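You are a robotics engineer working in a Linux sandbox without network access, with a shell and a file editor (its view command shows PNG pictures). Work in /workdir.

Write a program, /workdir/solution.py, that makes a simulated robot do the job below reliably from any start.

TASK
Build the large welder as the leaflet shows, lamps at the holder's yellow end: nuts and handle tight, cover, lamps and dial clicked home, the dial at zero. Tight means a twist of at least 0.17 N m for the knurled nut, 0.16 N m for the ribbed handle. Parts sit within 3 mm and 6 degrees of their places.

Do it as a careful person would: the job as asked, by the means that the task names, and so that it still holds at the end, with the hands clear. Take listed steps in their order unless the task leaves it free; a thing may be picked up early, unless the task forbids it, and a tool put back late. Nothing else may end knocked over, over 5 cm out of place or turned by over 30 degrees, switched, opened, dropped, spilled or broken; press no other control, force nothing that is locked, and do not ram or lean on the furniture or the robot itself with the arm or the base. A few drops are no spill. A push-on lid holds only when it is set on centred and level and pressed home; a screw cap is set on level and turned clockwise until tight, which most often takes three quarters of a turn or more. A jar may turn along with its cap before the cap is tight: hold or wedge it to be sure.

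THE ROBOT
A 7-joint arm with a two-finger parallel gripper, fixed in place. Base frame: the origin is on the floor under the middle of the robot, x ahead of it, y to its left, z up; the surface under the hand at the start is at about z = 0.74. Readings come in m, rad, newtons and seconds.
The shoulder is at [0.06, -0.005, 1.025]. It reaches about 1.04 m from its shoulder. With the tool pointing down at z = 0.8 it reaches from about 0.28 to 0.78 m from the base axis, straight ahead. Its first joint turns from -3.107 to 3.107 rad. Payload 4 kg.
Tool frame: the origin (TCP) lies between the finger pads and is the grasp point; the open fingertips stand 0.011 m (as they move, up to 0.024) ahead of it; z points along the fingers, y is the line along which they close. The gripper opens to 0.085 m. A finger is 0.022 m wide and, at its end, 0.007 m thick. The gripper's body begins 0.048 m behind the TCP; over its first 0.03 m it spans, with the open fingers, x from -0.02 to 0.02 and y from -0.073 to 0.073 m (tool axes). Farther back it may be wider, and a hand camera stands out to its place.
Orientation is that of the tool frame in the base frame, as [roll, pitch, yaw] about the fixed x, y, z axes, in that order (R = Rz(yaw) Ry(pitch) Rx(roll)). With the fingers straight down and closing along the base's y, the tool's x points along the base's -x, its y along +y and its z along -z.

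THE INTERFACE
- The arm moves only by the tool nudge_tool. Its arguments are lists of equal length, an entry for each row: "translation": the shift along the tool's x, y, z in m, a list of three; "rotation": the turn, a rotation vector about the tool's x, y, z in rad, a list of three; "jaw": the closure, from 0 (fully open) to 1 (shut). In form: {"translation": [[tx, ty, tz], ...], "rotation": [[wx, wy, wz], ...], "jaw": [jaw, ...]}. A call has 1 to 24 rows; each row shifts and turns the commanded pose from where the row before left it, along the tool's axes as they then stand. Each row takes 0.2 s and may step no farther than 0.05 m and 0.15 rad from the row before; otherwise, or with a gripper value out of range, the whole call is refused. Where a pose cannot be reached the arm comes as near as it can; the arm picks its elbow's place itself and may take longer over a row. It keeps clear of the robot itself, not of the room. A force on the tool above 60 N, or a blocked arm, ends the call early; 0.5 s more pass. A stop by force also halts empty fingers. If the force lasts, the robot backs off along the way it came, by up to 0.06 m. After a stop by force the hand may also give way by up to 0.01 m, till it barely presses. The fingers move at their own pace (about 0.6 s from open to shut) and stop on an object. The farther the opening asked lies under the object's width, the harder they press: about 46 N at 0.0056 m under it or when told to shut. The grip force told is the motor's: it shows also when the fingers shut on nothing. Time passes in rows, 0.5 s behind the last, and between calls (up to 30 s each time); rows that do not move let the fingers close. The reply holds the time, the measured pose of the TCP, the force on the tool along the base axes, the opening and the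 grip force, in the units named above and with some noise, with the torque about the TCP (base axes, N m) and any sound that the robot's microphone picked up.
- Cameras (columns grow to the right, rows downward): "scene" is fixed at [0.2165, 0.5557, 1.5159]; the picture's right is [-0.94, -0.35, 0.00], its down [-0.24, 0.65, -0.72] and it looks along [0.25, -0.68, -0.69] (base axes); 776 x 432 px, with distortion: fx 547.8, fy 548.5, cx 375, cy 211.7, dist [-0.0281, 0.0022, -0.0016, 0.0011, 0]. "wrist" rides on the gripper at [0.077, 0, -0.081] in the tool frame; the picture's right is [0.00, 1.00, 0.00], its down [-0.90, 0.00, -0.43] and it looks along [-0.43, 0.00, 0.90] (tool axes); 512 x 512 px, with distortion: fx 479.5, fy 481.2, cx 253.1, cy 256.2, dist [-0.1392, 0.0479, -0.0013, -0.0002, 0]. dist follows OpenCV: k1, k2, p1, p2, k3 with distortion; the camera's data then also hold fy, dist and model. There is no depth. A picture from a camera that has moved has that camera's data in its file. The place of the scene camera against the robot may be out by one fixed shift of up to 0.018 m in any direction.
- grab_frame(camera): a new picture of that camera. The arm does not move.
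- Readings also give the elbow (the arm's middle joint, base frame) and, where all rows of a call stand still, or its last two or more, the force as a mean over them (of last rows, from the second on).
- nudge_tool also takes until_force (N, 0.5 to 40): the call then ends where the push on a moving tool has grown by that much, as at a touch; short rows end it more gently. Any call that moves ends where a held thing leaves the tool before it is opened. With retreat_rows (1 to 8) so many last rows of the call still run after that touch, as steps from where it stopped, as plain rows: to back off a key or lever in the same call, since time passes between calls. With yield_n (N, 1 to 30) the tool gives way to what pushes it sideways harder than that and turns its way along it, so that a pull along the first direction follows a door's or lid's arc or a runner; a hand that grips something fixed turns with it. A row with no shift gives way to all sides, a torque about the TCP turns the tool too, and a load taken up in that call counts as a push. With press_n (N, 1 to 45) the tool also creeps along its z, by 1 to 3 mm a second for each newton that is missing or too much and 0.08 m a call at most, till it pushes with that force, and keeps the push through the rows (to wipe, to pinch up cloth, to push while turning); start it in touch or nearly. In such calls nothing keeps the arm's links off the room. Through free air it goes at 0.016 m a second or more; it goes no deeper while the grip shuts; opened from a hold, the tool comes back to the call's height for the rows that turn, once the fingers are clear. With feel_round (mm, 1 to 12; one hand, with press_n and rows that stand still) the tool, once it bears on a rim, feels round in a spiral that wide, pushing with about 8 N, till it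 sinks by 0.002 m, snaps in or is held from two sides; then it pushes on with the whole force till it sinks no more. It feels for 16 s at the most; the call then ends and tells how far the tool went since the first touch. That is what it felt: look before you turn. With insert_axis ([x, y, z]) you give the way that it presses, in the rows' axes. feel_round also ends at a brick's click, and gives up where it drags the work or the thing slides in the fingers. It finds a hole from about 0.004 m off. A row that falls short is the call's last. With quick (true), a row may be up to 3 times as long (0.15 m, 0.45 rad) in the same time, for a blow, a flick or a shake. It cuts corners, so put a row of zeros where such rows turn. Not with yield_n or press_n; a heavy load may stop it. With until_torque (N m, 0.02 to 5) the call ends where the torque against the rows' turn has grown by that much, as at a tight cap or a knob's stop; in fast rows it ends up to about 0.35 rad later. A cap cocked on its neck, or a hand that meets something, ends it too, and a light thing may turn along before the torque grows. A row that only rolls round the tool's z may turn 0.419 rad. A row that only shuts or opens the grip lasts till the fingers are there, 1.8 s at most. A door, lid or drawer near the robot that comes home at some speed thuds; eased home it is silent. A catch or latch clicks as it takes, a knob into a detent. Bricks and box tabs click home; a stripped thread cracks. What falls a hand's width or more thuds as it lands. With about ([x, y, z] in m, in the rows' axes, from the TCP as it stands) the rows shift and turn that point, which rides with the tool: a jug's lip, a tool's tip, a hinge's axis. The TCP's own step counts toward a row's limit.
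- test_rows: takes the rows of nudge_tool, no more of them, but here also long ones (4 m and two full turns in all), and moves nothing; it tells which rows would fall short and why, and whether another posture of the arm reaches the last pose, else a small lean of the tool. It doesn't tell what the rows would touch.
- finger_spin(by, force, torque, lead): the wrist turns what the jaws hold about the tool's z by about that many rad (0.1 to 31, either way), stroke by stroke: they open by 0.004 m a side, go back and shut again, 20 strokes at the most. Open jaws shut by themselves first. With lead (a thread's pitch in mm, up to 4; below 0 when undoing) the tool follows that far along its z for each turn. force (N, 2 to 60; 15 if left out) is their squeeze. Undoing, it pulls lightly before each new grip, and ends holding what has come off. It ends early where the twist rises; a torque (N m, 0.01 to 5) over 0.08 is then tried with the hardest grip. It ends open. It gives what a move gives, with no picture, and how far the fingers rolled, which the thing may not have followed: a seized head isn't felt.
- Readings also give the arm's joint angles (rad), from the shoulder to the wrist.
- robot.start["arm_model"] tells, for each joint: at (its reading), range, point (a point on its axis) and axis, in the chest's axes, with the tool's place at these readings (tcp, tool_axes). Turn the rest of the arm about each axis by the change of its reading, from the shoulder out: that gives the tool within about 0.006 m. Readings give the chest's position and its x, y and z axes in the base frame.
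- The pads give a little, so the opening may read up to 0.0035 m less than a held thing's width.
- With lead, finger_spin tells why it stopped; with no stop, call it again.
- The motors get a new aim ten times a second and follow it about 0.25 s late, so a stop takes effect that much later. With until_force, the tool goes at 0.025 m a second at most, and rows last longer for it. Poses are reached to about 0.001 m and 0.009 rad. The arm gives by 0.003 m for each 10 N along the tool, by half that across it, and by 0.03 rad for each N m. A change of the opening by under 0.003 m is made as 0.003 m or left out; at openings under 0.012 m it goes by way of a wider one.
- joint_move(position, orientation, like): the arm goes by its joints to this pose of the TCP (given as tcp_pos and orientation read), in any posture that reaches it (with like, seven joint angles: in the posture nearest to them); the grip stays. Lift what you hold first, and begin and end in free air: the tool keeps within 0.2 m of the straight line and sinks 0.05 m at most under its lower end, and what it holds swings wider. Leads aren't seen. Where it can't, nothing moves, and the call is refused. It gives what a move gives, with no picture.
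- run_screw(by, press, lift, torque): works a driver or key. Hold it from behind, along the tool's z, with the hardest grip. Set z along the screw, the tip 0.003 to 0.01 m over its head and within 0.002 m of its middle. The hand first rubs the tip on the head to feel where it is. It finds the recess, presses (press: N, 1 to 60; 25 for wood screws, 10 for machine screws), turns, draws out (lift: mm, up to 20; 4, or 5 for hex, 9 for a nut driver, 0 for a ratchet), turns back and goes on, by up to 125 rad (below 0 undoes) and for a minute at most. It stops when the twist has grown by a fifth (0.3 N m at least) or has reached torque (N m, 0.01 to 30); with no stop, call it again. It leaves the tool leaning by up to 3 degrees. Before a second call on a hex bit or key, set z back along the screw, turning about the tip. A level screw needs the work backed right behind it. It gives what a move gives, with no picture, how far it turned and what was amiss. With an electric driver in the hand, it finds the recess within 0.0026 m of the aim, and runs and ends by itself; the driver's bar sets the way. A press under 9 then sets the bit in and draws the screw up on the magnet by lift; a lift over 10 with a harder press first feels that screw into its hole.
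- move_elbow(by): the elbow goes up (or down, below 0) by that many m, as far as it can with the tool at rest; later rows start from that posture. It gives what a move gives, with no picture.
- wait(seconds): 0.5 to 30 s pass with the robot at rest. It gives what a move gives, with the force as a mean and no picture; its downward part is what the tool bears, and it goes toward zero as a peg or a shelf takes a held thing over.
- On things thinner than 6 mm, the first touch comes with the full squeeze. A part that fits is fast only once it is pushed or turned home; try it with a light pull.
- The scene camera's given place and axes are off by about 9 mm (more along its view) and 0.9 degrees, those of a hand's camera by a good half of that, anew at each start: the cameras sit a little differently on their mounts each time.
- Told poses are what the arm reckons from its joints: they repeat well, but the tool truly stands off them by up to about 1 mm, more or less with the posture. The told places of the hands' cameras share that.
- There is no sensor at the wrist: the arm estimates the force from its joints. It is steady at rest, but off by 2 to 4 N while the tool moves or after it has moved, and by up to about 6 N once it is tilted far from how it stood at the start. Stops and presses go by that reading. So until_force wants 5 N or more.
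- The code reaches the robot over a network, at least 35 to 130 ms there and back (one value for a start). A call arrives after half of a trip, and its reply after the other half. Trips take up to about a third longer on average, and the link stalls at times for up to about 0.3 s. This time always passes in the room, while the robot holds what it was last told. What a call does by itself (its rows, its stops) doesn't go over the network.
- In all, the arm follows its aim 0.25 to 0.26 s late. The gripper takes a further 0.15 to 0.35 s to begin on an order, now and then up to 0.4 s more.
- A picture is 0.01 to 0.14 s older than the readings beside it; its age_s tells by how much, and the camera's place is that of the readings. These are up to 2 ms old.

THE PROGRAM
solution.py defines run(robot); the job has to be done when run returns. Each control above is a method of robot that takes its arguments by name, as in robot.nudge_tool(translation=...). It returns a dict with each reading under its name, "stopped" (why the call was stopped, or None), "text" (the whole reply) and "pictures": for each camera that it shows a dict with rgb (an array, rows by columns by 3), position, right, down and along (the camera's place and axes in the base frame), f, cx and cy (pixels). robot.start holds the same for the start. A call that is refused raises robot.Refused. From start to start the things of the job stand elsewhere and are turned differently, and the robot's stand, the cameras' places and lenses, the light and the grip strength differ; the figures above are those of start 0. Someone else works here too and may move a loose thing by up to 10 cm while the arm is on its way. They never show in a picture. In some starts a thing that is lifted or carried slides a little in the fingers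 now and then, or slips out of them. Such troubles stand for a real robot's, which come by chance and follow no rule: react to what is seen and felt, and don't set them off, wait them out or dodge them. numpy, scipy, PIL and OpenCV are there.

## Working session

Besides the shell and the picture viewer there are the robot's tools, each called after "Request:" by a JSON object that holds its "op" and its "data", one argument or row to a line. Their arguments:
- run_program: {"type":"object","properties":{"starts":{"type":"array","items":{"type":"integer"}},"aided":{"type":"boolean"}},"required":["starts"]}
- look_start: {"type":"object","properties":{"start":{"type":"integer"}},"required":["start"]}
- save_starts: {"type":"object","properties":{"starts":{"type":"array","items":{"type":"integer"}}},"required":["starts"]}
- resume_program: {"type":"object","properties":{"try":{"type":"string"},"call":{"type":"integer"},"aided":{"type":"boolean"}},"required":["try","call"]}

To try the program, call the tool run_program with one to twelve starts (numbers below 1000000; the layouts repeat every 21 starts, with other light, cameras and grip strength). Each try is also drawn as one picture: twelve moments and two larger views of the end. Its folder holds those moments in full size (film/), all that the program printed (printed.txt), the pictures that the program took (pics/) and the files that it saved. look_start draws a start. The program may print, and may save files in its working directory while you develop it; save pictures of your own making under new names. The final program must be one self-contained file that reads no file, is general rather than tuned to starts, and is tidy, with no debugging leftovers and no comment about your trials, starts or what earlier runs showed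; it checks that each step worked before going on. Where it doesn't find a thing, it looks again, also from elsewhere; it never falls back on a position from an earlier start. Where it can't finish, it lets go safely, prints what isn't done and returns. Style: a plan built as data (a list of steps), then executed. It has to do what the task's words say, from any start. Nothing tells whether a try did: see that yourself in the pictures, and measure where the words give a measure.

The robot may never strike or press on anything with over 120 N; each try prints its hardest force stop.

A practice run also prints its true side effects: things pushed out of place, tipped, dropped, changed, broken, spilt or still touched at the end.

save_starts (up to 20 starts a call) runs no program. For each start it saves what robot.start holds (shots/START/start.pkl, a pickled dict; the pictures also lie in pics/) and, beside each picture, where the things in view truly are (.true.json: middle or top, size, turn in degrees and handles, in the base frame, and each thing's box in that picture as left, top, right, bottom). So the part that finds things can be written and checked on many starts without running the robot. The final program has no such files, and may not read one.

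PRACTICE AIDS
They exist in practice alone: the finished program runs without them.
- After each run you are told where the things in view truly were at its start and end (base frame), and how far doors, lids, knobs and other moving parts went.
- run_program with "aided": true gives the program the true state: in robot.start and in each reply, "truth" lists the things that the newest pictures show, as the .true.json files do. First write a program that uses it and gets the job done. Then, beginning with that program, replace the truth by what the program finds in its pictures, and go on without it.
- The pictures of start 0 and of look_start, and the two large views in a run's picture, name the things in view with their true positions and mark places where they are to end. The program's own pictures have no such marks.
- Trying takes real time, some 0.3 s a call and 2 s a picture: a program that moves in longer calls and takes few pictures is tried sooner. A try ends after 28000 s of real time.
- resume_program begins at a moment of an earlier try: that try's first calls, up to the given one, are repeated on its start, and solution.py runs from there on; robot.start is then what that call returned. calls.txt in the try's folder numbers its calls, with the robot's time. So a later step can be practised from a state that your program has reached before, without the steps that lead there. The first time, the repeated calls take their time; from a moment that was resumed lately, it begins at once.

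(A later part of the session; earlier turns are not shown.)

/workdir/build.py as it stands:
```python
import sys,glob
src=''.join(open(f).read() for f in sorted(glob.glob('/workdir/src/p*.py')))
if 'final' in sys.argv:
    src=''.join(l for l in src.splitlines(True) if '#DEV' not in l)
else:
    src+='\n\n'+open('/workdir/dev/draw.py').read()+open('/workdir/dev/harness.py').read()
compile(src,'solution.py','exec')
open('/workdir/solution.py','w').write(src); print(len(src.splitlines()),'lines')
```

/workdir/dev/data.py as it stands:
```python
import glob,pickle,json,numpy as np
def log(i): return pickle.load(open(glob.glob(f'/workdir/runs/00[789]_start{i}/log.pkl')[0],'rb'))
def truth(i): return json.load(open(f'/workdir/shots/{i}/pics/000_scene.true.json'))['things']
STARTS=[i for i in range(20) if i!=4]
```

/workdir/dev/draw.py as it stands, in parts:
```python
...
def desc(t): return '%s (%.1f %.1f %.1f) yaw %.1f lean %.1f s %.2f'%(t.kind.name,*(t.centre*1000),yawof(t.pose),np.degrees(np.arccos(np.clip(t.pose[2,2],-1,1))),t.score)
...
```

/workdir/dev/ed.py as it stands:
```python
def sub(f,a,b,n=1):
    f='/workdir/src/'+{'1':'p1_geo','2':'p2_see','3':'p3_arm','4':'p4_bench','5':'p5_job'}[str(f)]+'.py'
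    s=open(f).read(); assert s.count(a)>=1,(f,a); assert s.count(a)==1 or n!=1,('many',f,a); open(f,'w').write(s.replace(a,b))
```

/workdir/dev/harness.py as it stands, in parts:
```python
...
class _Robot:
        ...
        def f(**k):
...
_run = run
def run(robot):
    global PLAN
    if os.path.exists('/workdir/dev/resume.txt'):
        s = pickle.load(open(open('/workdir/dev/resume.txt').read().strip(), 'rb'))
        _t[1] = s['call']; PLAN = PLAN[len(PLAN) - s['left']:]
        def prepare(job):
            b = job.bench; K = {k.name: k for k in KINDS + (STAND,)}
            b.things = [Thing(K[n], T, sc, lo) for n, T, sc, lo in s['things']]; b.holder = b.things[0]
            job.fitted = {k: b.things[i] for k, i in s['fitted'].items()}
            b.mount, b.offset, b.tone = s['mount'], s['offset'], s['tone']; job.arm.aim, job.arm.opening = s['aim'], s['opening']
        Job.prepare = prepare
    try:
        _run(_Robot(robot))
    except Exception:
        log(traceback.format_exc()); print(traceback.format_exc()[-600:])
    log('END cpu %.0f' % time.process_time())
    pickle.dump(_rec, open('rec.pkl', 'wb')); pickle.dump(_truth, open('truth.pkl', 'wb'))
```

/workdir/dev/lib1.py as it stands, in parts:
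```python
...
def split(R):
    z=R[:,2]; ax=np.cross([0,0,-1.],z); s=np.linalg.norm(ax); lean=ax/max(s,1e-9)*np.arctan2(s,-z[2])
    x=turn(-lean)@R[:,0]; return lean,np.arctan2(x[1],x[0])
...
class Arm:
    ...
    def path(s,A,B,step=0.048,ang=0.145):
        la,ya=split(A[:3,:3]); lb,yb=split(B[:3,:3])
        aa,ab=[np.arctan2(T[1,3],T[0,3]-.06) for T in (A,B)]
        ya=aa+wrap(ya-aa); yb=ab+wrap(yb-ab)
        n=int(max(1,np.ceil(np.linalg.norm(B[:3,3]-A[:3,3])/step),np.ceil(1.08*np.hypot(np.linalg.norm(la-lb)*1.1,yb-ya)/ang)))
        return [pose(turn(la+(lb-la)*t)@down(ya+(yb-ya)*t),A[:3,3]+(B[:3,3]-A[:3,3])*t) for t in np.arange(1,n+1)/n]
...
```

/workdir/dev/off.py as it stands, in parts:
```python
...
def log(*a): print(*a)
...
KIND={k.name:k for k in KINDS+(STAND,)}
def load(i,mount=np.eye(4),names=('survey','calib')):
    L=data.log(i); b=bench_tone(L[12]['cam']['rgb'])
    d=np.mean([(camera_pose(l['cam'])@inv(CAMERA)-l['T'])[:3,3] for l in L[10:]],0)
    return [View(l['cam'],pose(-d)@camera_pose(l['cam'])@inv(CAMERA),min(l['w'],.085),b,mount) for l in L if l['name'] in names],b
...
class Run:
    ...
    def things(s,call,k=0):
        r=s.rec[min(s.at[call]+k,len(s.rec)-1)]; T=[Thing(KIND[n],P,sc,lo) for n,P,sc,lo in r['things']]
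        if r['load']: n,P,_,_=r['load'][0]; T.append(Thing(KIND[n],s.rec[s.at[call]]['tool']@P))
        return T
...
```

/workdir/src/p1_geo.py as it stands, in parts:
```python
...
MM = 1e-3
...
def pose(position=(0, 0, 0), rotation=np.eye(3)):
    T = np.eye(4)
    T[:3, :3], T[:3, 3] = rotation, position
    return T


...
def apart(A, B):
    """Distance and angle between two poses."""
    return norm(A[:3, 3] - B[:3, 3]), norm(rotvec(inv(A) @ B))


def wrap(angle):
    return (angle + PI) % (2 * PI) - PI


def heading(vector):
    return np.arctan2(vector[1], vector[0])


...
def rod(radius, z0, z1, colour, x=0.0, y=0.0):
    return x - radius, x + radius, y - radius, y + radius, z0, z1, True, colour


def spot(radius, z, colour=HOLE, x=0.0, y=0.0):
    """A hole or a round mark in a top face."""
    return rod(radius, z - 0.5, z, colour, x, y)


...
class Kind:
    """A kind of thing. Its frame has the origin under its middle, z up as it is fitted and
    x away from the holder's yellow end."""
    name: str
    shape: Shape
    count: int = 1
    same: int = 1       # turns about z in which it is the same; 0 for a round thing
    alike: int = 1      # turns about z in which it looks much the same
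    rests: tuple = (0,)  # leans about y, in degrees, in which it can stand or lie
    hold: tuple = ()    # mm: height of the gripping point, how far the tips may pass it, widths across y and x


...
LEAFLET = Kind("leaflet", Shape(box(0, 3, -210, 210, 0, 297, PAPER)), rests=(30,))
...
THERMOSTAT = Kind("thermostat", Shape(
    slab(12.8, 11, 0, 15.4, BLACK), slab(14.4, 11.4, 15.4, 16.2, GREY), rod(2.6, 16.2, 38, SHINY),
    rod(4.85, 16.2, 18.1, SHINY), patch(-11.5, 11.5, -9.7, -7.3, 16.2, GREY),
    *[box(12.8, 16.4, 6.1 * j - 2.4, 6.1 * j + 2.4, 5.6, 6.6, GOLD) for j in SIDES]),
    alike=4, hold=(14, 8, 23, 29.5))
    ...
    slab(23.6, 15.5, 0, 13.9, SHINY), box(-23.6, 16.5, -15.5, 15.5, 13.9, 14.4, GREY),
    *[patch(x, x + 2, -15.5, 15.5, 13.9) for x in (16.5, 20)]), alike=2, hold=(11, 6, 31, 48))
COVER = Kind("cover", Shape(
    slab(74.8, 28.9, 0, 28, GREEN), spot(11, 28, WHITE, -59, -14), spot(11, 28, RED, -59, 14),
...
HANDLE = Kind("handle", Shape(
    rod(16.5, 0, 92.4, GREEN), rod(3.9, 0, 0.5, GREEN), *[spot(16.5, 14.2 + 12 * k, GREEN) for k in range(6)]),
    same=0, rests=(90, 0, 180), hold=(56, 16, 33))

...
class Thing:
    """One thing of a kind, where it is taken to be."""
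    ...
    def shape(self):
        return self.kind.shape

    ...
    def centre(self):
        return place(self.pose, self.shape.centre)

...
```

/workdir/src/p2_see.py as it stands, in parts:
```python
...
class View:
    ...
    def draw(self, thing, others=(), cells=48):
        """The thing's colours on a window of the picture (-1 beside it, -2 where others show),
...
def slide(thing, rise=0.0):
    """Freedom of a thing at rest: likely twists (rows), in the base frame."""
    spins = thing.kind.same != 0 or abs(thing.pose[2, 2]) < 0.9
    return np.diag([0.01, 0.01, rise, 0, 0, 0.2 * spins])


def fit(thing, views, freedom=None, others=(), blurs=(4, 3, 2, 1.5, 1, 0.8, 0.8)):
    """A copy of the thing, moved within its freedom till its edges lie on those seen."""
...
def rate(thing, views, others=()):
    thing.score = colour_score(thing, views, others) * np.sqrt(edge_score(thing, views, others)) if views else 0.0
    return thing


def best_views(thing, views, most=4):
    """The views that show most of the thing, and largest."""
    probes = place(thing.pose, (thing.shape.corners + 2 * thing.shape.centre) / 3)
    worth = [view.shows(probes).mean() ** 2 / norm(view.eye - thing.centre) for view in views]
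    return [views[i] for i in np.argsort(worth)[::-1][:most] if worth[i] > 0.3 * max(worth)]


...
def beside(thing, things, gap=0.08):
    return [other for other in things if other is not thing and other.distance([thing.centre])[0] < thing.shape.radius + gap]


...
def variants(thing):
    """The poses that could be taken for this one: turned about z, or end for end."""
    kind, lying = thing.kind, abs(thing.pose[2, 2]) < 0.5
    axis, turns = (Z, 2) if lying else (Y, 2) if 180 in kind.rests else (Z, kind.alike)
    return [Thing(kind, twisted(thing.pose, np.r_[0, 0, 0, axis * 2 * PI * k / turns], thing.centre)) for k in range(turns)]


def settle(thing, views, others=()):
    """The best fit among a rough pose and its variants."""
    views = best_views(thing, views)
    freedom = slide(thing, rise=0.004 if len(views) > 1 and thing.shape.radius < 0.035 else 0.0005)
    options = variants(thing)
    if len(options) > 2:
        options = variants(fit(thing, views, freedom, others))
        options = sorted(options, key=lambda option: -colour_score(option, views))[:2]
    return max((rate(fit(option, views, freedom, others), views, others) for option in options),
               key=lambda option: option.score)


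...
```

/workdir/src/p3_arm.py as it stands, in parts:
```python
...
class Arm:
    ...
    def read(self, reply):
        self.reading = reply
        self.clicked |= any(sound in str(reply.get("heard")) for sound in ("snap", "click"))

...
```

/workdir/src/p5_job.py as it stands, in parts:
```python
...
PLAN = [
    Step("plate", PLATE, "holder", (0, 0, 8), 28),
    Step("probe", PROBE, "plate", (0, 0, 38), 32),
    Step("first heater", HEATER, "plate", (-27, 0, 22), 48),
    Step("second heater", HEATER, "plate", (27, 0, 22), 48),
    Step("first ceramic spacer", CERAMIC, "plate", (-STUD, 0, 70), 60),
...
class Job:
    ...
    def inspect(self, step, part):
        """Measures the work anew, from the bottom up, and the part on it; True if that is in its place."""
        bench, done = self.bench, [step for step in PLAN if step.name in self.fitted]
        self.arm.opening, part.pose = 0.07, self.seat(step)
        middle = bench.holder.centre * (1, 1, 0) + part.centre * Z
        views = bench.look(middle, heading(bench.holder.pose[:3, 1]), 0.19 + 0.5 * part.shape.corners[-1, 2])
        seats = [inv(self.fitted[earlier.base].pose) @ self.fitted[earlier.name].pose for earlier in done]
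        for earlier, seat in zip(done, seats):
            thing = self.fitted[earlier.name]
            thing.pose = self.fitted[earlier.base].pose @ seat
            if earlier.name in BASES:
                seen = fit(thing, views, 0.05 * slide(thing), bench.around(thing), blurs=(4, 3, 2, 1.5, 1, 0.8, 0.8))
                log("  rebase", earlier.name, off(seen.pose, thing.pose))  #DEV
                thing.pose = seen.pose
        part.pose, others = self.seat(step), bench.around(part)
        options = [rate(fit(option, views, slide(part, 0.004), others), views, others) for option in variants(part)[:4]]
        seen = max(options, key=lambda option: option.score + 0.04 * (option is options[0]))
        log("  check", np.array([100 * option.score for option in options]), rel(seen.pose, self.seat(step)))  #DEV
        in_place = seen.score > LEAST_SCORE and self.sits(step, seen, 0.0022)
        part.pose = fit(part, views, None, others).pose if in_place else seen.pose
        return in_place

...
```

View /workdir/view/a.png

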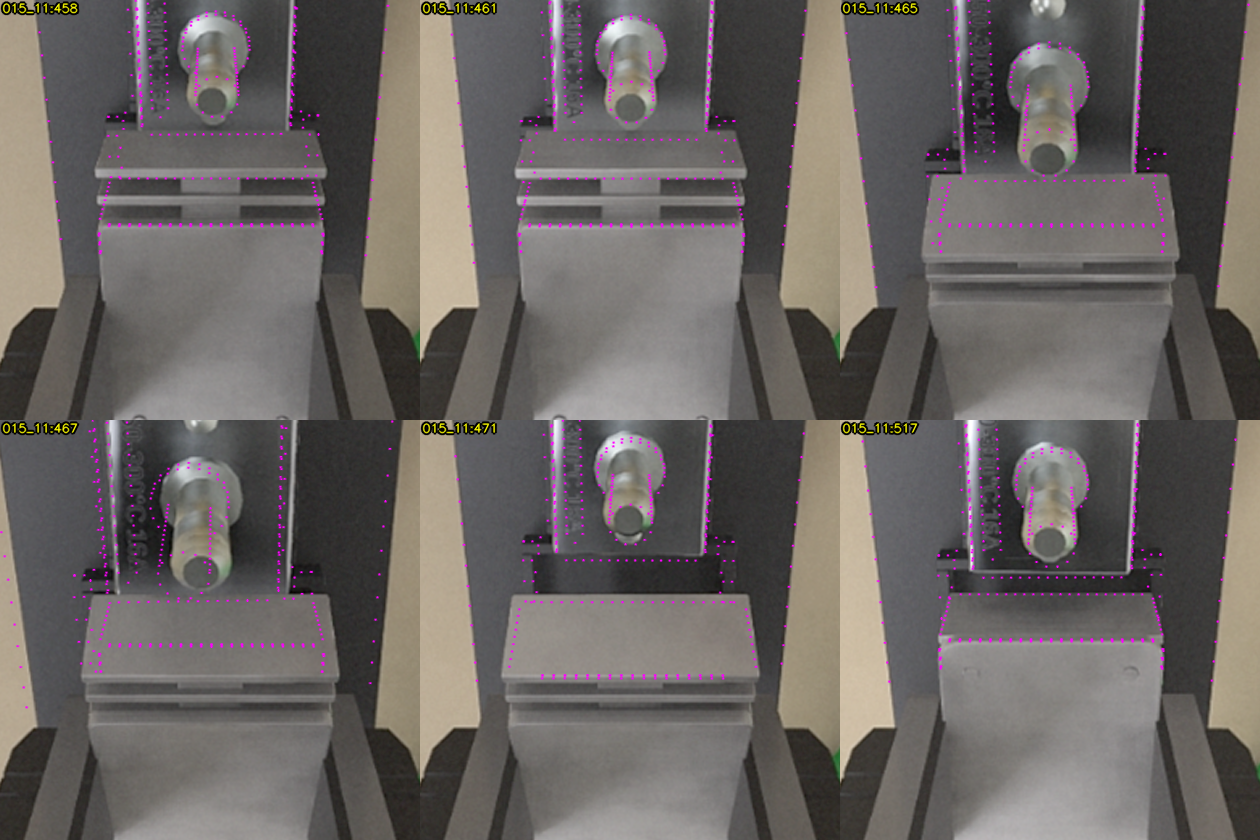

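```bash
cd /workdir/dev; export OMP_NUM_THREADS=1 OPENBLAS_NUM_THREADS=1; cat > t30.py <<'E'
from off import *
T=pickle.load(open('/workdir/runs/015_start8/truth.pkl','rb'))
seen=set()
for c,tr in T[::-1]:
    for g in tr:
        if g['name'] not in seen:
            seen.add(g['name']); print(c,{k:v for k,v in g.items() if k not in('box','boxes')})
E
python3 t30.py | cut -c1-260; cat dims.py | head -40; ls ../runs | tr '\n' ' '
```

```text
648 {'name': 'large heating plate', 'centre': [0.55, -0.24, 0.813], 'size': [0.132, 0.02, 0.13], 'yaw': -90.0, 'tilt': 0, 'foot_top_z': [0.748, 0.877]}
648 {'name': 'cartridge heater', 'centre': [0.549, -0.214, 0.802], 'size': [0.016, 0.016, 0.064], 'yaw': 126.0, 'tilt': 0, 'foot_top_z': [0.77, 0.834]}
648 {'name': 'temperature probe', 'centre': [0.549, -0.24, 0.81], 'size': [0.012, 0.012, 0.048], 'yaw': 175.0, 'tilt': 0, 'foot_top_z': [0.786, 0.834]}
648 {'name': 'ceramic spacer', 'centre': [0.551, -0.296, 0.83], 'size': [0.018, 0.017, 0.024], 'yaw': -53.0, 'tilt': 0, 'foot_top_z': [0.818, 0.842]}
648 {'name': 'short spacer', 'centre': [0.55, -0.184, 0.851], 'size': [0.018, 0.017, 0.014], 'yaw': 159.0, 'tilt': 0, 'foot_top_z': [0.844, 0.858]}
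648 {'name': 'heat shield', 'centre': [0.55, -0.24, 0.836], 'size': [0.14, 0.048, 0.015], 'yaw': -90.0, 'tilt': 0, 'foot_top_z': [0.829, 0.844]}
648 {'name': 'mounting flange', 'centre': [0.55, -0.24, 0.865], 'size': [0.15, 0.058, 0.015], 'yaw': -89.0, 'tilt': 0, 'foot_top_z': [0.858, 0.873]}
648 {'name': 'long-spindle thermostat', 'centre': [0.55, -0.214, 0.885], 'size': [0.031, 0.023, 0.039], 'yaw': -88.0, 'tilt': 0, 'foot_top_z': [0.866, 0.905]}
648 {'name': 'finned cooler', 'centre': [0.551, -0.257, 0.873], 'size': [0.048, 0.031, 0.015], 'yaw': -89.0, 'tilt': 0, 'foot_top_z': [0.866, 0.881]}
648 {'name': 'knurled nut', 'centre': [0.55, -0.296, 0.872], 'size': [0.022, 0.021, 0.013], 'yaw': -166.0, 'tilt': 0, 'foot_top_z': [0.866, 0.879]}
648 {'name': 'large welder cover', 'centre': [0.55, -0.24, 0.886], 'size': [0.15, 0.058, 0.04], 'yaw': -89.0, 'tilt': 0, 'foot_top_z': [0.866, 0.906]}
648 {'name': 'red panel lamp', 'centre': [0.563, -0.181, 0.896], 'size': [0.016, 0.016, 0.024], 'yaw': 20.0, 'tilt': 0, 'foot_top_z': [0.884, 0.909]}
648 {'name': 'white panel lamp', 'centre': [0.535, -0.181, 0.896], 'size': [0.016, 0.016, 0.024], 'yaw': 81.0, 'tilt': 0, 'foot_top_z': [0.884, 0.909]}
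from off import *
S=SIDES
def lampf(c): return lambda r=4.2,h=9.3,rr=8,hr=12,R=7.6,H=22,rt=5.2,T=24:(rod(r,0,h,BLACK),rod(rr,h,hr,SHINY),rod(R,hr,H,c),rod(rt,H,T,c))
def frame(a,b,y,w,h,H): return box(a-w,a,-y-w,y+w,h,H,BLACK),box(b,b+w,-y-w,y+w,h,H,BLACK),box(a-w,b+w,y,y+w,h,H,BLACK),box(a-w,b+w,-y-w,-y,h,H,BLACK)
B={
'holder':lambda x=98,y=34,b=6,wx=78,wy=20,h=36,xb=67,sx=67,sy=10.7,bx=88,by=22,br=5.3,bh=9.5:(slab(x,y,0,b,BLUE),box(-xb,wx,-wy,wy,b,h,BLUE),box(-wx,-xb,-wy,wy,b,h,GOLD),patch(-sx,sx,-sy,sy,h,BLUE),*[rod(br,b,bh,SHINY,bx*i,by*j) for i in S for j in S]),
'rack':lambda x=115,y=18,h=24,p=48,r1=6.6,r2=4.4,r3=5:(slab(x,y,0,h,WOOD),*[spot(r,h,HOLE,p*(i-2)) for i,r in enumerate((r1,r1,r2,r3,r3))]),
'heating plate':lambda x=66,y=10,h=70,r0=4.3,r1=6.3,hx=27,sx=56,sr=2.7,tz=108,tr=2.95,cz=129,cr=1.8,top=130:(slab(x,y,0,h,GREY),spot(r0,h),*[spot(r1,h,HOLE,hx*i) for i in S],*[s for i in S for s in (rod(sr,h,tz,SHINY,sx*i),rod(tr,tz,cz,SHINY,sx*i),rod(cr,cz,top,SHINY,sx*i))]),
'temperature probe':lambda r=3.7,h=32,R=6,H=47.5,n=1.7,T=51:(rod(r,0,h,GOLD),rod(R,h,H,RED),rod(n,H,T,GOLD)),
'cartridge heater':lambda r=5.8,h=48,R=8.1,H=63.7,n=1.7,T=67:(rod(r,0,h,SHINY),rod(R,h,H,WHITE),rod(n,H,T,GOLD)),
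'ceramic spacer':lambda R=9,H=23.5,r=3.4:(rod(R,0,H,WHITE),spot(r,H,SHINY)),
'short spacer':lambda R=8.8,H=14,r=4.2:(rod(R,0,H,BLACK),spot(r,H,SHINY)),
'knurled nut':lambda R=11,H=12.6,r=3.6:(rod(R,0,H,GOLD),spot(r,H,SHINY)),
'heat shield':lambda x=70,y=24,h=14.5,t=12.5,yi=22,sx=36,sy=4.8,r=3.6,hx=56:(slab(x,y,t,h,GREY),box(-x,x,-y,-yi,0,t,SHINY),box(-x,x,yi,y,0,t,SHINY),patch(-sx,sx,-sy,sy,h),*[spot(r,h,HOLE,hx*i) for i in S]),
'mounting flange':lambda x=75,y=28.8,h=7.9,r=3.85,hx=56,H=11.6,H2=11.6,a0=-41,a1=-13,ay=12,b0=-8,b1=42,by=16.7,w=1.6,px=67,py=21.7,pw=2.8,T=14.8:(slab(x,y,0,h,BLACK),*[spot(r,h,HOLE,hx*i) for i in S],*frame(a0,a1,ay,w,h,H),*frame(b0,b1,by,w,h,H2),*[box(px*i-pw,px*i+pw,py*j-pw,py*j+pw,h,T,BLACK) for i in S for j in S]),
'thermostat':lambda x=12.7,y=10.7,h=15.4,X=14.4,Y=11.4,H=16.4,r=2.6,T=38.3,tx=16.4,ty=6.1,tw=2.4,tz=6.7,cr=4.8,ch=19,t0=-10,t1=-7.5:(slab(x,y,0,h,BLACK),slab(X,Y,h,H,GREY),rod(r,H,T,SHINY),rod(cr,H,ch,SHINY),patch(-11.5,11.5,t0,t1,H,GREY),*[box(x,tx,ty*j-tw,ty*j+tw,tz,tz+1,GOLD) for j in S]),
'cooler':lambda x=24,y=15.5,h=14,p=16,H=15,f0=16,f1=20,w=2.6:(slab(x,y,0,h,SHINY),box(-x,p,-y,y,h,H,GREY),*[patch(f,f+w,-y,y,h) for f in (f0,f1)]),
'cover':lambda x=75,y=29,h=28,R=10.7,lx=-59,ly=14,r=7,rh=4.8,dr=5.1,dx=-26.8,sr=4,T=40,sx=24:(slab(x,y,0,h,GREEN),spot(R,h,WHITE,lx,-ly),spot(R,h,RED,lx,ly),*[spot(q,h,c,lx,ly*j) for q,c in ((r,GREEN),(rh,HOLE)) for j in S],spot(dr,h,HOLE,dx),rod(sr,h,T,SHINY,sx)),
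'dial':lambda R=12.5,H=16,w=1,y0=-12,y1=-1:(rod(R,0,H,BLACK),patch(-w,w,y0,y1,H,WHITE)),
'white lamp':lampf(WHITE),'red lamp':lampf(RED),
'handle':lambda R=17,H=92,r=4:(rod(R,0,H,GREEN),rod(r,0,.5,HOLE)),
}
002_start1 003_start0 004_start0 005_start0 006_start0 007_start0 007_start1 007_start15 007_start2 008_start1 008_start10 008_start11 008_start12 008_start13 008_start3 008_start4 008_start5 008_start6 008_start7 008_start8 008_start9 009_start14 009_start16 009_start17 009_start18 009_start19 010_start0 010_start3 010_start7 011_start3 012_start11 012_start3 012_start7 013_start0 013_start3 013_start4 013_start7 013_start8 014_start1 015_start0 015_start11 015_start3 015_start4 015_start8 
```

```bash
cd /workdir/dev; cat ba.py; export OMP_NUM_THREADS=1 OPENBLAS_NUM_THREADS=1; python3 v.py 015_8:585,587,605,607,628,630 -k handle -s 420
```

```text
from dims import *
import inspect,scipy.sparse as sp,scipy.sparse.linalg as sl
P={n:{k:float(p.default) for k,p in inspect.signature(f).parameters.items()} for n,f in B.items()}; P0={n:dict(p) for n,p in P.items()}
names=[(n,k) for n in P for k in P[n]]; ix={a:i for i,a in enumerate(names)}; N=len(names)
ONLY=os.environ.get('ONLY','').split(); LOOSEONLY=os.environ.get('LOOSE')
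runs=[Run(a.replace('_','_start')) for a in sys.argv[1:]]
obs=[]; inst=[]   # inst: dict(kind,pose,held,free,run)
for ri,r in enumerate(runs):
    r.i0=N; N+=7; r.M=r.rec[-1]['mount']; r.x=np.zeros(7); cur={}; n0=len([q for q in r.rec if not q['things']]); held=None
    first=next(q for q in r.rec if q['things'])
    for j,q in enumerate(r.rec[:-1]):
        c=q['n'][1]; T=r.things(c,1) if j>=n0 else [Thing(KIND[n],p,sc,lo) for n,p,sc,lo in first['things']]
        if j>=n0 and bool(q['load'])!=bool(r.rec[j+1]['load']):
            T=r.things(c,0)
            if q['load']: continue
        if j==n0 or bool(q['load'])!=bool(r.rec[j-1]['load']) and not q['load']: cur={}
        v=r.view(c,r.M); v.labels=None; items=[]
        for t in T:
            isheld=bool(q['load']) and t is T[-1]
            if t.kind.name not in B or (ONLY and not any(o in t.kind.name for o in ONLY)) or (LOOSEONLY and not t.loose) or norm(t.centre-v.eye)>(.46 if j<n0 else .3) or not v.shows(t.centre[None],v.inside)[0] or (t.score<.4 and not isheld): continue
            p=inv(v.tool)@t.pose if isheld else t.pose
            key=next((k for k,I in cur.items() if I['kind'] is t.kind and I['held']==isheld and apart(I['p0'],p)[0]<.004),None)
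            if key is None:
                key=len(inst); up=headroom([t])>.003; I=dict(kind=t.kind,p0=p,held=isheld,i0=N,x=np.zeros(6),up=up,n=0); N+=6; inst.append(I); cur[key]=I
                lean=np.arccos(np.clip(p[2,2],-1,1))
                if not isheld and lean<.1: I['p0']=pose(p[:3,3])@turn(heading(p[:3,0])*Z)
                I['sig']=np.r_[.002,.002,.002 if up or isheld else 1e-4,[.004 if isheld else 1e-4]*2,.1 if t.kind.same or lean>.5 and not isheld else 1e-4]
            cur[key]['n']+=1; items.append((cur[key],[o for o in beside(t,T) if o is not t]+([T[-1]] if q['load'] and not isheld else [])+[Thing(jaws(round(v.width,3),BULK),v.tool)]))
        if items: v.inside=v.inside; obs.append((r,v,items))
print(len(obs),len(inst),N)
def terms(thing,view,blur,others):
    box_={}
    orig=thing.shape.edges(place(inv(thing.pose),view.eye))[0]; W=place(thing.pose,orig)
    pts,sl_,of,w=edge_terms(thing,view,blur,others)
    d={a.tobytes():i for i,a in enumerate(W)}
    return pts,sl_,of,w,np.array([d[a.tobytes()] for a in pts],int),orig
for it,blur in enumerate((2,1.5,1,1,.8,.8)):
    K={n:Kind(n,Shape(*B[n](**P[n]))) for n in B}; KE={n:{k:Shape(*B[n](**{**P[n],k:P[n][k]+1e-5})) for k in P[n]} for n in B}
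    for n in B:
        for k in P[n]: KE[n][k].spacing=K[n].shape.spacing
    H=sp.lil_matrix((N,N)); H=np.zeros((N,N),np.float64); g=np.zeros(N); sc={}
    for r,v,items in obs:
        v.pose=raised(v.told,r.x[6])@r.M@twisted(np.eye(4),r.x[:6],np.zeros(3)); v.eye=v.pose[:3,3]; tool=raised(v.tool,r.x[6])
        for I,others in items+[(None,())]:
            if I is None:
                v.fingers.pose=tool; pts,s,of,w=edge_terms(v.fingers,v,blur); w=w*.15
                J=-jacobian(place(inv(v.pose),pts),s@v.pose[:3,:3],0); idx=np.arange(r.i0,r.i0+6)
            else:
                if I['n']<2: continue
                n=I['kind'].name; c=place(I['p0'],I['kind'].shape.centre); p=twisted(I['p0'],I['x'],c); F=tool if I['held'] else np.eye(4)
                t=Thing(K[n],F@p); pts,s,of,w,keep,orig=terms(t,v,blur,others)
                if len(pts)<5: continue
                sc.setdefault(n,[]).append(w.mean()); eye=place(inv(t.pose),v.eye); sl_=s@t.pose[:3,:3]; D=[]
                for k in P[n]:
                    e=KE[n][k].edges(eye)[0]; D.append(((e-orig)[keep]*sl_).sum(1)/1e-5 if e.shape==orig.shape else 0*of)
                J=np.c_[-jacobian(place(inv(v.pose),pts),s@v.pose[:3,:3],0),-s[:,2]*(not I['held']),jacobian(place(inv(F),pts),s@F[:3,:3],c),np.array(D).T]
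                idx=np.r_[r.i0:r.i0+7,I['i0']:I['i0']+6,[ix[n,k] for k in P[n]]]; w=w*min(1,60/len(w))*(.3 if I['held'] else 1)
            H[np.ix_(idx,idx)]+=(J.T*w)@J/blur**2; g[idx]+=J.T@(w*of)/blur**2
    for a,i in ix.items(): H[i,i]+=1/.5**2; g[i]-=(P[a[0]][a[1]]-P0[a[0]][a[1]])/.5**2
    for r in runs:
        s=np.r_[[.003]*3,[.005]*3,.0005]**-2.; i=np.arange(r.i0,r.i0+7); H[i,i]+=s; g[i]-=s*r.x
    for I in inst:
        s=I['sig']**-2.; i=np.arange(I['i0'],I['i0']+6); H[i,i]+=s; g[i]-=s*I['x']
    d=sl.spsolve(sp.csc_matrix(H),g)*(1.3 if it<5 else 1); del H
    for a,i in ix.items(): P[a[0]][a[1]]+=d[i]
    for r in runs: r.x=r.x+d[r.i0:r.i0+7]
    for I in inst: I['x']=I['x']+d[I['i0']:I['i0']+6]
    print(it,'%.3f'%np.mean([np.mean(a) for a in sc.values()]),end='; ',flush=True)
print()
for r in runs: print(r.d[-11:],r.x*1000)
for n in sc: print(n,'%.2f'%np.mean(sc.get(n,[0])),' '.join('%s=%.2f'%(k,v) for k,v in P[n].items()))
for n in B:
    zs=[1000*(twisted(I['p0'],I['x'],place(I['p0'],I['kind'].shape.centre))[2,3]-TABLE) for I in inst if I['kind'].name==n and I['up'] and not I['held'] and I['n']>1]
    hs=[I['x']*1000 for I in inst if I['kind'].name==n and I['held'] and I['n']>1]
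    if zs: print(n,'z %.1f+-%.1f'%(np.median(zs),np.std(zs)),'held',np.mean(hs,0)[:3] if hs else '',np.std(hs,0)[:3] if hs else '')
```

View /workdir/view/a.png

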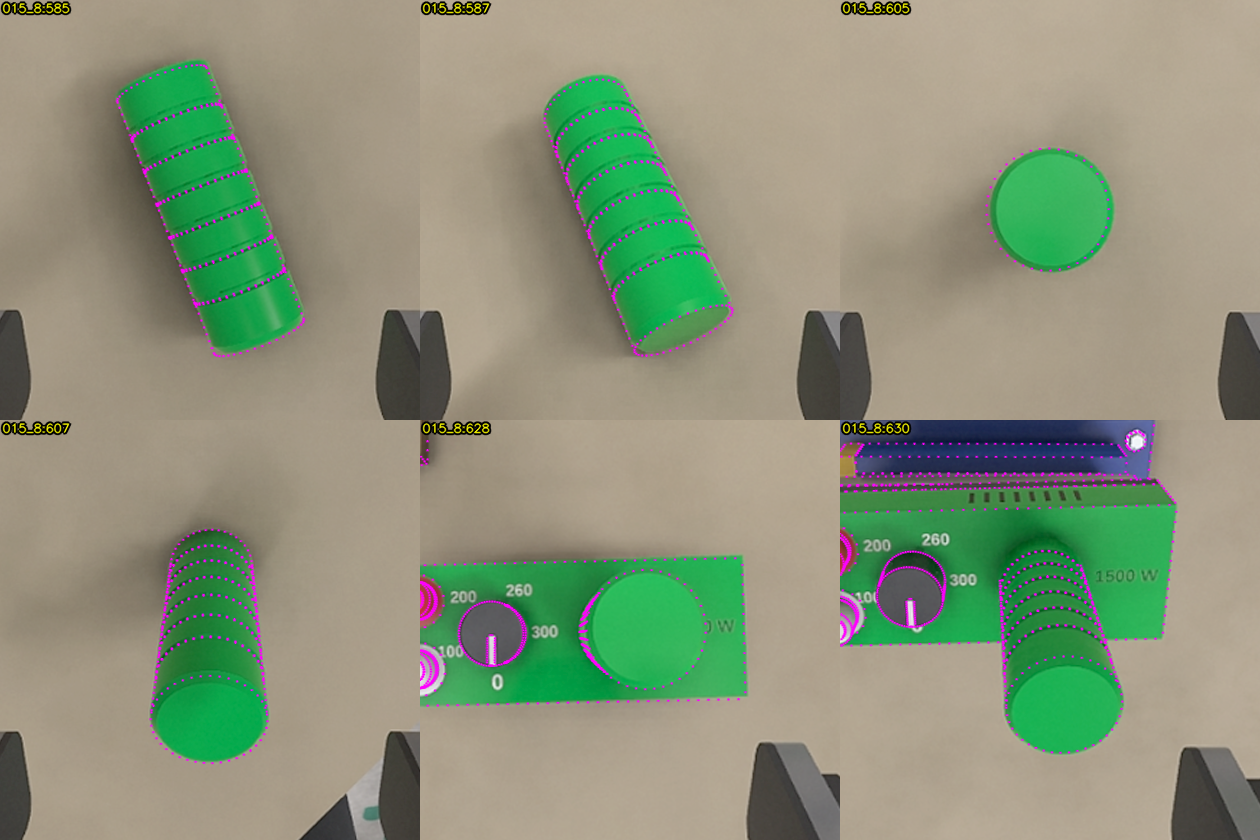

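```bash
cd /workdir/dev; export OMP_NUM_THREADS=1 OPENBLAS_NUM_THREADS=1; python3 - <<'E'
import pickle
for s in (8,4,11):
  T=pickle.load(open(f'/workdir/runs/015_start{s}/truth.pkl','rb'))
  seen=set()
  for c,tr in T[::-1]:
    for g in tr:
        if ('handle' in g['name'] or 'dial' in g['name']) and (g['name'],g['tilt'],g['foot_top_z'][0]) not in seen:
            seen.add((g['name'],g['tilt'],g['foot_top_z'][0])); print(c,g['name'],g['centre'],g['size'],g['tilt'],g['foot_top_z'])
E
python3 - <<'E'
s=open('dims.py').read()
s=s.replace("'handle':lambda R=17,H=92,r=4:(rod(R,0,H,GREEN),rod(r,0,.5,HOLE)),","'handle':lambda R=16.7,H=91.5,rt=15,T=93.5,g=14.2,p=12:(rod(R,0,H,GREEN),rod(rt,H,T,GREEN),rod(3.9,0,.5,GREEN),*[spot(R,g+p*k,GREEN) for k in range(6)]),")
open('dims.py','w').write(s)
E
ONLY="handle cover" timeout 500 python3 ba.py 015_8 015_4 015_11 2>&1 | tail -8
```

```text
0 0.828; 1 0.815; 2 0.779; 3 0.785; 4 0.759; 5 0.760; 
/015_start8 [ 0.   -0.24 -0.11 -0.96 -0.28 -0.41 -0.39]
/015_start4 [-0.15 -0.16 -0.04 -0.35  0.86 -0.84  0.43]
015_start11 [ 0.02 -0.26  0.   -0.88 -0.54 -0.8  -0.19]
handle 0.70 R=16.77 H=90.43 rt=15.03 T=92.85 g=13.18 p=12.04
cover 0.82 x=74.97 y=28.93 h=27.90 R=10.77 lx=-59.16 ly=14.01 r=6.91 rh=4.79 dr=5.16 dx=-26.99 sr=4.00 T=38.62 sx=24.00
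cover z 125.7+-0.3 held [-0.08  0.01 -0.07] [0.08 0.06 0.29]
handle z 154.0+-0.1 held [-0.32  0.01 -0.26] [0.68 0.03 0.55]
```

```bash
cd /workdir/dev; export OMP_NUM_THREADS=1 OPENBLAS_NUM_THREADS=1; cat ed.py; cat data.py | head -40; for s in 8 4 11; do grep -o "leaflet ([^;]*;" ../runs/015_start$s/log.txt | head -1; done; python3 - <<'E'
from off import *
for i in range(20):
    try: T=truth(i)
    except Exception as e: print(i,e); continue
    print(i,len(T),[ (g['centre'],g['yaw'],g['tilt']) for g in T if 'leaflet' in g['name']], os.path.exists(f'found{i}.pkl'))
T=pickle.load(open(f'/workdir/runs/015_start11/truth.pkl','rb'))
print({(g['tilt'],tuple(g['foot_top_z']),g['name']) for c,tr in T for g in tr if g['tilt']>3})
E
```

```text
def sub(f,a,b,n=1):
    f='/workdir/src/'+{'1':'p1_geo','2':'p2_see','3':'p3_arm','4':'p4_bench','5':'p5_job'}[str(f)]+'.py'
    s=open(f).read(); assert s.count(a)>=1,(f,a); assert s.count(a)==1 or n!=1,('many',f,a); open(f,'w').write(s.replace(a,b))
import glob,pickle,json,numpy as np
def log(i): return pickle.load(open(glob.glob(f'/workdir/runs/00[789]_start{i}/log.pkl')[0],'rb'))
def truth(i): return json.load(open(f'/workdir/shots/{i}/pics/000_scene.true.json'))['things']
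STARTS=[i for i in range(20) if i!=4]
leaflet (857.1 -245.7 872.3) yaw -0.7 lean 30.0 s 0.82;
leaflet (833.4 -221.9 869.4) yaw -4.1 lean 30.0 s 0.82;
leaflet (852.5 -189.4 871.9) yaw -0.4 lean 30.0 s 0.77;
0 16 [] True
1 16 [] True
2 16 [] True
3 16 [] True
4 16 [] True
5 16 [] True
6 16 [] True
7 16 [] True
8 16 [] True
9 16 [] True
10 16 [] True
11 16 [] True
12 16 [] True
13 16 [] True
14 16 [] True
15 16 [] True
16 16 [] True
17 16 [] True
18 16 [] True
19 16 [] True
{(9, (0.871, 0.894), 'finned cooler'), (90, (0.747, 0.763), 'red panel lamp'), (22, (0.882, 0.914), 'finned cooler'), (8, (0.874, 0.896), 'finned cooler'), (87, (0.736, 0.759), 'cartridge heater'), (5, (0.825, 0.89), 'cartridge heater'), (87, (0.742, 0.764), 'cartridge heater'), (8, (0.757, 0.779), 'finned cooler'), (87, (0.767, 0.789), 'cartridge heater'), (4, (0.817, 0.882), 'cartridge heater'), (8, (0.868, 0.891), 'finned cooler'), (8, (0.881, 0.903), 'finned cooler'), (87, (0.756, 0.778), 'cartridge heater'), (7, (0.877, 0.898), 'finned cooler'), (87, (0.766, 0.788), 'cartridge heater'), (92, (0.739, 0.761), 'cartridge heater'), (5, (0.831, 0.897), 'cartridge heater'), (8, (0.872, 0.894), 'finned cooler'), (21, (0.872, 0.904), 'finned cooler'), (90, (0.77, 0.785), 'red panel lamp'), (5, (0.822, 0.887), 'cartridge heater'), (90, (0.771, 0.786), 'red panel lamp'), (8, (0.87, 0.892), 'finned cooler'), (5, (0.831, 0.896), 'cartridge heater'), (8, (0.873, 0.896), 'finned cooler'), (87, (0.736, 0.758), 'cartridge heater'), (21, (0.866, 0.898), 'finned cooler'), (90, (0.74, 0.756), 'red panel lamp'), (90, (0.76, 0.776), 'red panel lamp'), (22, (0.866, 0.898), 'finned cooler'), (8, (0.869, 0.891), 'finned cooler'), (8, (0.868, 0.89), 'finned cooler'), (8, (0.931, 0.953), 'finned cooler'), (6, (0.929, 0.995),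 'cartridge heater')}
```

```bash
cd /workdir/dev; cat t26.py; ls -t *.py | head -40 | tr '\n' ' '; grep -l "found{" *.py; python3 - <<'E'
from off import *
for i in range(20):
    F=[Thing(KIND[n],T,s) for n,T,s in pickle.load(open(f'found{i}.pkl','rb'))]
    print(i,len(F),'%.0f %.0f'%tuple(F[0].centre[:2]*1000),[desc(f)[8:-7] for f in F if f.kind is LEAFLET],[desc(f)[:-7] for f in F if f.kind is HANDLE])
E
```

```text
# offline re-run of take_stock on a run's survey pictures
from off import *
class A: pass
for name in sys.argv[1:]:
    r=Run(name.replace('_','_start')); n0=len([q for q in r.rec if not q['things']]); V=[r.view(q['n'][1]) for q in r.rec[:n0]]
    b=Bench(None); b.holder=r.things(r.rec[n0]['n'][1])[0]; b.things=[b.holder]; t0=time.time()
    import off as O; O.log=lambda *a:None
    b.take_stock(V); known=b.things; s=int(name.split('_')[1])
    miss=[k.name for k in KINDS if sum(t.kind is k for t in known)<k.count]
    print(name,'%.0fs'%(time.time()-t0),'MISS',miss,' '.join('%s %.2f'%(t.kind.name[:7],t.score) for t in known[1:] if 0<t.score<.56), [desc(t)[8:] for t in known if t.kind is LEAFLET])
    for g in truth(s%21) if s<20 else []:
        c=np.array(g['centre']); k=min(known,key=lambda k:norm(k.centre-c)); d=(k.centre-c)*1000
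        dy=abs(wrap(np.radians(g['yaw']-yawof(k.pose))*max(1,k.kind.same)))*(k.kind.same>0)
        if norm(d)>2.6 or k.kind.name.split()[-1] not in g['name'] or dy>.1: print('    ',g['name'],c*1000,g['yaw'],g['tilt'],'->',desc(k))
    pickle.dump([(k.kind.name,k.pose,k.score) for k in known],open(f'found{s}.pkl','wb'))
dims.py t30.py e9.py sim.py ed.py t28.py t27.py off.py t26.py harness.py t25.py t24.py t23.py t22.py t21.py ba.py t20.py s.py t12.py t11.py e6.py t10.py v.py t9.py t8.py draw.py t6.py t7.py m3.py t2.py t5.py t4.py t3.py t1.py data.py e5.py m2.py calib0.py e4.py lib1.py sim.py
t26.py
t6.py
t8.py
0 23 600 -90 ['(889.9 -145.7 869.4) yaw -0.5 lean 30.0'] ['handle (708.6 -502.7 755.9) yaw -26.8 lean 90.0']
1 21 550 -241 [] ['handle (676.2 -671.0 756.5) yaw 115.1 lean 90.0']
2 21 600 -139 [] ['handle (591.3 -451.5 755.7) yaw 179.0 lean 90.0']
3 23 551 -190 ['(861.3 -92.5 869.4) yaw -0.3 lean 30.0'] ['handle (687.1 -597.8 755.9) yaw 164.3 lean 90.0']
4 23 550 -240 ['(833.6 -221.9 869.4) yaw -4.1 lean 30.0'] ['handle (671.5 -598.5 755.9) yaw 74.5 lean 90.0']
5 22 550 -190 ['(806.1 -697.5 870.6) yaw 89.2 lean 29.0'] ['handle (641.0 -559.1 755.5) yaw 144.5 lean 90.0']
6 21 550 -140 [] ['handle (599.5 -537.1 755.1) yaw -124.1 lean 90.0']
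7 23 550 -240 ['(854.9 -248.8 872.4) yaw 1.2 lean 30.0'] ['handle (662.6 -604.6 755.9) yaw -158.3 lean 90.0']
8 23 550 -240 ['(856.9 -245.6 872.2) yaw -0.7 lean 30.0'] ['handle (627.0 -581.0 755.9) yaw 155.5 lean 90.0']
9 21 600 -140 [] ['handle (603.8 -566.5 755.5) yaw 113.7 lean 90.0']
10 21 549 -139 [] ['handle (641.7 -528.1 756.8) yaw 111.7 lean 90.0']
11 23 550 -189 ['(853.0 -189.8 872.6) yaw -0.1 lean 30.0'] ['handle (603.2 -448.5 755.9) yaw 37.7 lean 90.0']
12 21 600 -240 [] ['handle (683.2 -576.8 755.3) yaw -170.4 lean 90.0']
13 20 550 -90 [] ['handle (659.3 -389.1 755.3) yaw 35.7 lean 90.0']
14 21 550 -140 [] ['handle (753.4 -569.1 756.3) yaw 127.2 lean 90.0']
15 20 549 -140 [] ['handle (572.6 -561.4 756.4) yaw 153.1 lean 90.0']
16 21 550 -240 [] ['handle (589.7 -700.1 755.1) yaw 44.2 lean 90.0']
17 21 600 -190 [] ['handle (757.9 -574.3 755.7) yaw 163.3 lean 90.0']
18 21 601 -139 [] ['handle (784.4 -489.0 784.3) yaw 0.0 lean 0.0']
19 21 600 -89 [] ['handle (685.1 -508.9 756.3) yaw -166.8 lean 90.0']
```

```bash
cd /workdir/dev; export OMP_NUM_THREADS=1 OPENBLAS_NUM_THREADS=1; cat > t31.py <<'E'
from off import *
def gilt(thing,views,others=()):
    vals=[np.zeros(0)]
    for view in views:
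        colours,window=view.draw(thing,others,cells=200)
        rgb=np.log(view.rgb[window][(colours==GOLD)&view.open[window]]+8.0)
        vals.append((rgb[:,0]+rgb[:,1])/2-rgb[:,2]-0.32)
    v=np.concatenate(vals); return np.clip(v,-.1,.5).sum()/(len(v)+10),len(v)
for name in ['015_3','015_4','015_8','015_11','015_0','013_0','013_3','013_4','013_7','013_8']:
    r=Run(name.replace('_','_start')); TR=pickle.load(open(r.d+'/truth.pkl','rb'))
    L=[l for l in open(r.d+'/log.txt') if 'seen thermostat' in l or 'stock' in l]
    cs=[int(l.split()[0]) for l in L][:3]
    on=False
    for l in open(r.d+'/log.txt'):
        if '== thermostat' in l: on=True
        if on and 'check' in l and name.startswith('015'): cs.append(int(l.split()[0])); break
    s=name
    for c in cs:
        n0=len([q for q in r.rec if not q['things']])
        calls=[q['n'][1] for q in r.rec[:n0]] if c<=r.rec[n0-1]['n'][1] else r.calls(0,c)[-2:]
        T=r.things(calls[-1],1); t=[t for t in T if t.kind is THERMOSTAT]
        if not t: continue
        t=t[0]; V=best_views(t,[r.view(k) for k in calls])
        g=[g for cc,tr in TR if cc<=c for g in tr if 'thermostat' in g['name']][-1]
        if abs(wrap(np.radians(g['yaw'])-heading(t.pose[:3,0])))>1: t=variants(t)[2]
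        o=beside(t,[x for x in T if x.kind is not THERMOSTAT])
        res=[fit(x,V,None,o) for x in variants(t)[::2]]
        s+=' | '+' '.join('%.2f(%d)s%.2f'%(*gilt(x,V,o),rate(x,V,o).score) for x in res)
    print(s)
E
python3 t31.py
```

```text
015_3 | 0.09(105)s0.55 -0.07(41)s0.52 | 0.28(306)s0.58 -0.08(57)s0.54 | 0.29(315)s0.66 -0.08(48)s0.59
015_4 | 0.19(200)s0.67 -0.00(330)s0.59 | 0.23(240)s0.71 -0.06(84)s0.64 | 0.15(236)s0.78 -0.08(44)s0.76
015_8 | 0.03(71)s0.60 -0.08(157)s0.52 | 0.03(82)s0.65 -0.07(324)s0.58 | 0.13(248)s0.83 -0.07(29)s0.81
015_11 | 0.04(10)s0.65 -0.04(390)s0.58 | 0.23(377)s0.51 0.00(0)s0.48 | 0.13(266)s0.78 -0.08(33)s0.76
015_0 | 0.14(151)s0.63 -0.09(213)s0.55 | 0.21(338)s0.48 0.00(0)s0.48 | 0.00(0)s0.08 -0.07(102)s0.07
013_0 | 0.15(145)s0.63 -0.09(228)s0.55 | 0.24(347)s0.56 0.00(0)s0.54 | 0.12(158)s0.49 -0.08(39)s0.48
013_3 | 0.10(104)s0.56 -0.07(44)s0.51 | 0.11(68)s0.71 -0.08(286)s0.61 | 0.02(61)s0.64 -0.06(285)s0.57
013_4 | 0.20(191)s0.67 -0.00(326)s0.59 | 0.05(60)s0.65 0.01(310)s0.58
013_7 | 0.00(68)s0.57 -0.08(133)s0.49 | 0.12(89)s0.68 -0.09(285)s0.58 | 0.06(66)s0.59 -0.09(312)s0.50
013_8 | 0.03(74)s0.60 -0.08(155)s0.53
```

```bash
cd /workdir/dev; export OMP_NUM_THREADS=1 OPENBLAS_NUM_THREADS=1; cp -r ../src ../src_015; python3 - <<'E'
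from ed import sub
sub(1,'''    rod(16.5, 0, 92.4, GREEN), rod(3.9, 0, 0.5, GREEN), *[spot(16.5, 14.2 + 12 * k, GREEN) for k in range(6)]),
    same=0, rests=(90, 0, 180), hold=(56, 16, 33))''','''    rod(16.8, 0, 90.6, GREEN), rod(15, 90.6, 93, GREEN), rod(3.9, 0, 0.5, GREEN),
    *[spot(16.8, 13.3 + 12 * k, GREEN) for k in range(6)]), same=0, rests=(90, 0, 180), hold=(56, 16, 33.8))''')
sub(1,'''    hold: tuple = ()    # mm''','''    echoes: tuple = (0,)  # mm along x by which a fit may be out and still look fair
    hold: tuple = ()    # mm''')
sub(1,"for x in (16.5, 20)]), alike=2, hold","for x in (16.5, 20)]),\n    alike=2, echoes=(0, -3.5, 3.5, -7, 7), hold")
sub(2,'''def best_views(''','''def merit(thing, views, others=()):
    """The score, with a bonus for yellow where the model has brass: that tells two ends apart."""
    yellows = [np.zeros(10)]
    for view in views * (GOLD in thing.shape.colour and thing.kind.alike > 1):
        colours, window = view.draw(thing, others, cells=200)
        yellows.append(np.log(view.rgb[window][(colours == GOLD) & view.open[window]] + 8.0) @ (0.5, 0.5, -1) - 0.32)
    return rate(thing, views, others).score + np.clip(np.concatenate(yellows), -0.1, 0.5).mean()


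def best_views(''')
sub(2,'''    return max((rate(fit(option, views, freedom, others), views, others) for option in options),
               key=lambda option: option.score)''','''    options = [fit(Thing(thing.kind, option.pose @ pose(shift * MM * X)), views, freedom, others)
               for option in options for shift in thing.kind.echoes]
    return max(options, key=lambda option: merit(option, views, others))''')
sub(5,'''        options = [rate(fit(option, views, slide(part, 0.004), others), views, others) for option in variants(part)[:4]]
        seen = max(options, key=lambda option: option.score + 0.04 * (option is options[0]))''','''        options = [fit(option, views, slide(part, 0.004), others) for option in variants(part)[:4]]
        seen = max(options, key=lambda option: merit(option, views, others) + 0.04 * (option is options[0]))''')
s=open('harness.py').read()
s=s.replace("    try:\n        _run(_Robot(robot))","    if os.path.exists('/workdir/dev/survey_only'): PLAN = []\n    try:\n        _run(_Robot(robot))")
open('harness.py','w').write(s)
E
touch survey_only; timeout 300 python3 t26.py 015_11 2>&1 | cut -c1-200; cd ..; python3 build.py
```

```text
015_11 25s MISS [] ceramic 0.46 ['(852.5 -189.4 871.9) yaw -0.4 lean 30.0 s 0.77']
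1719 lines
```

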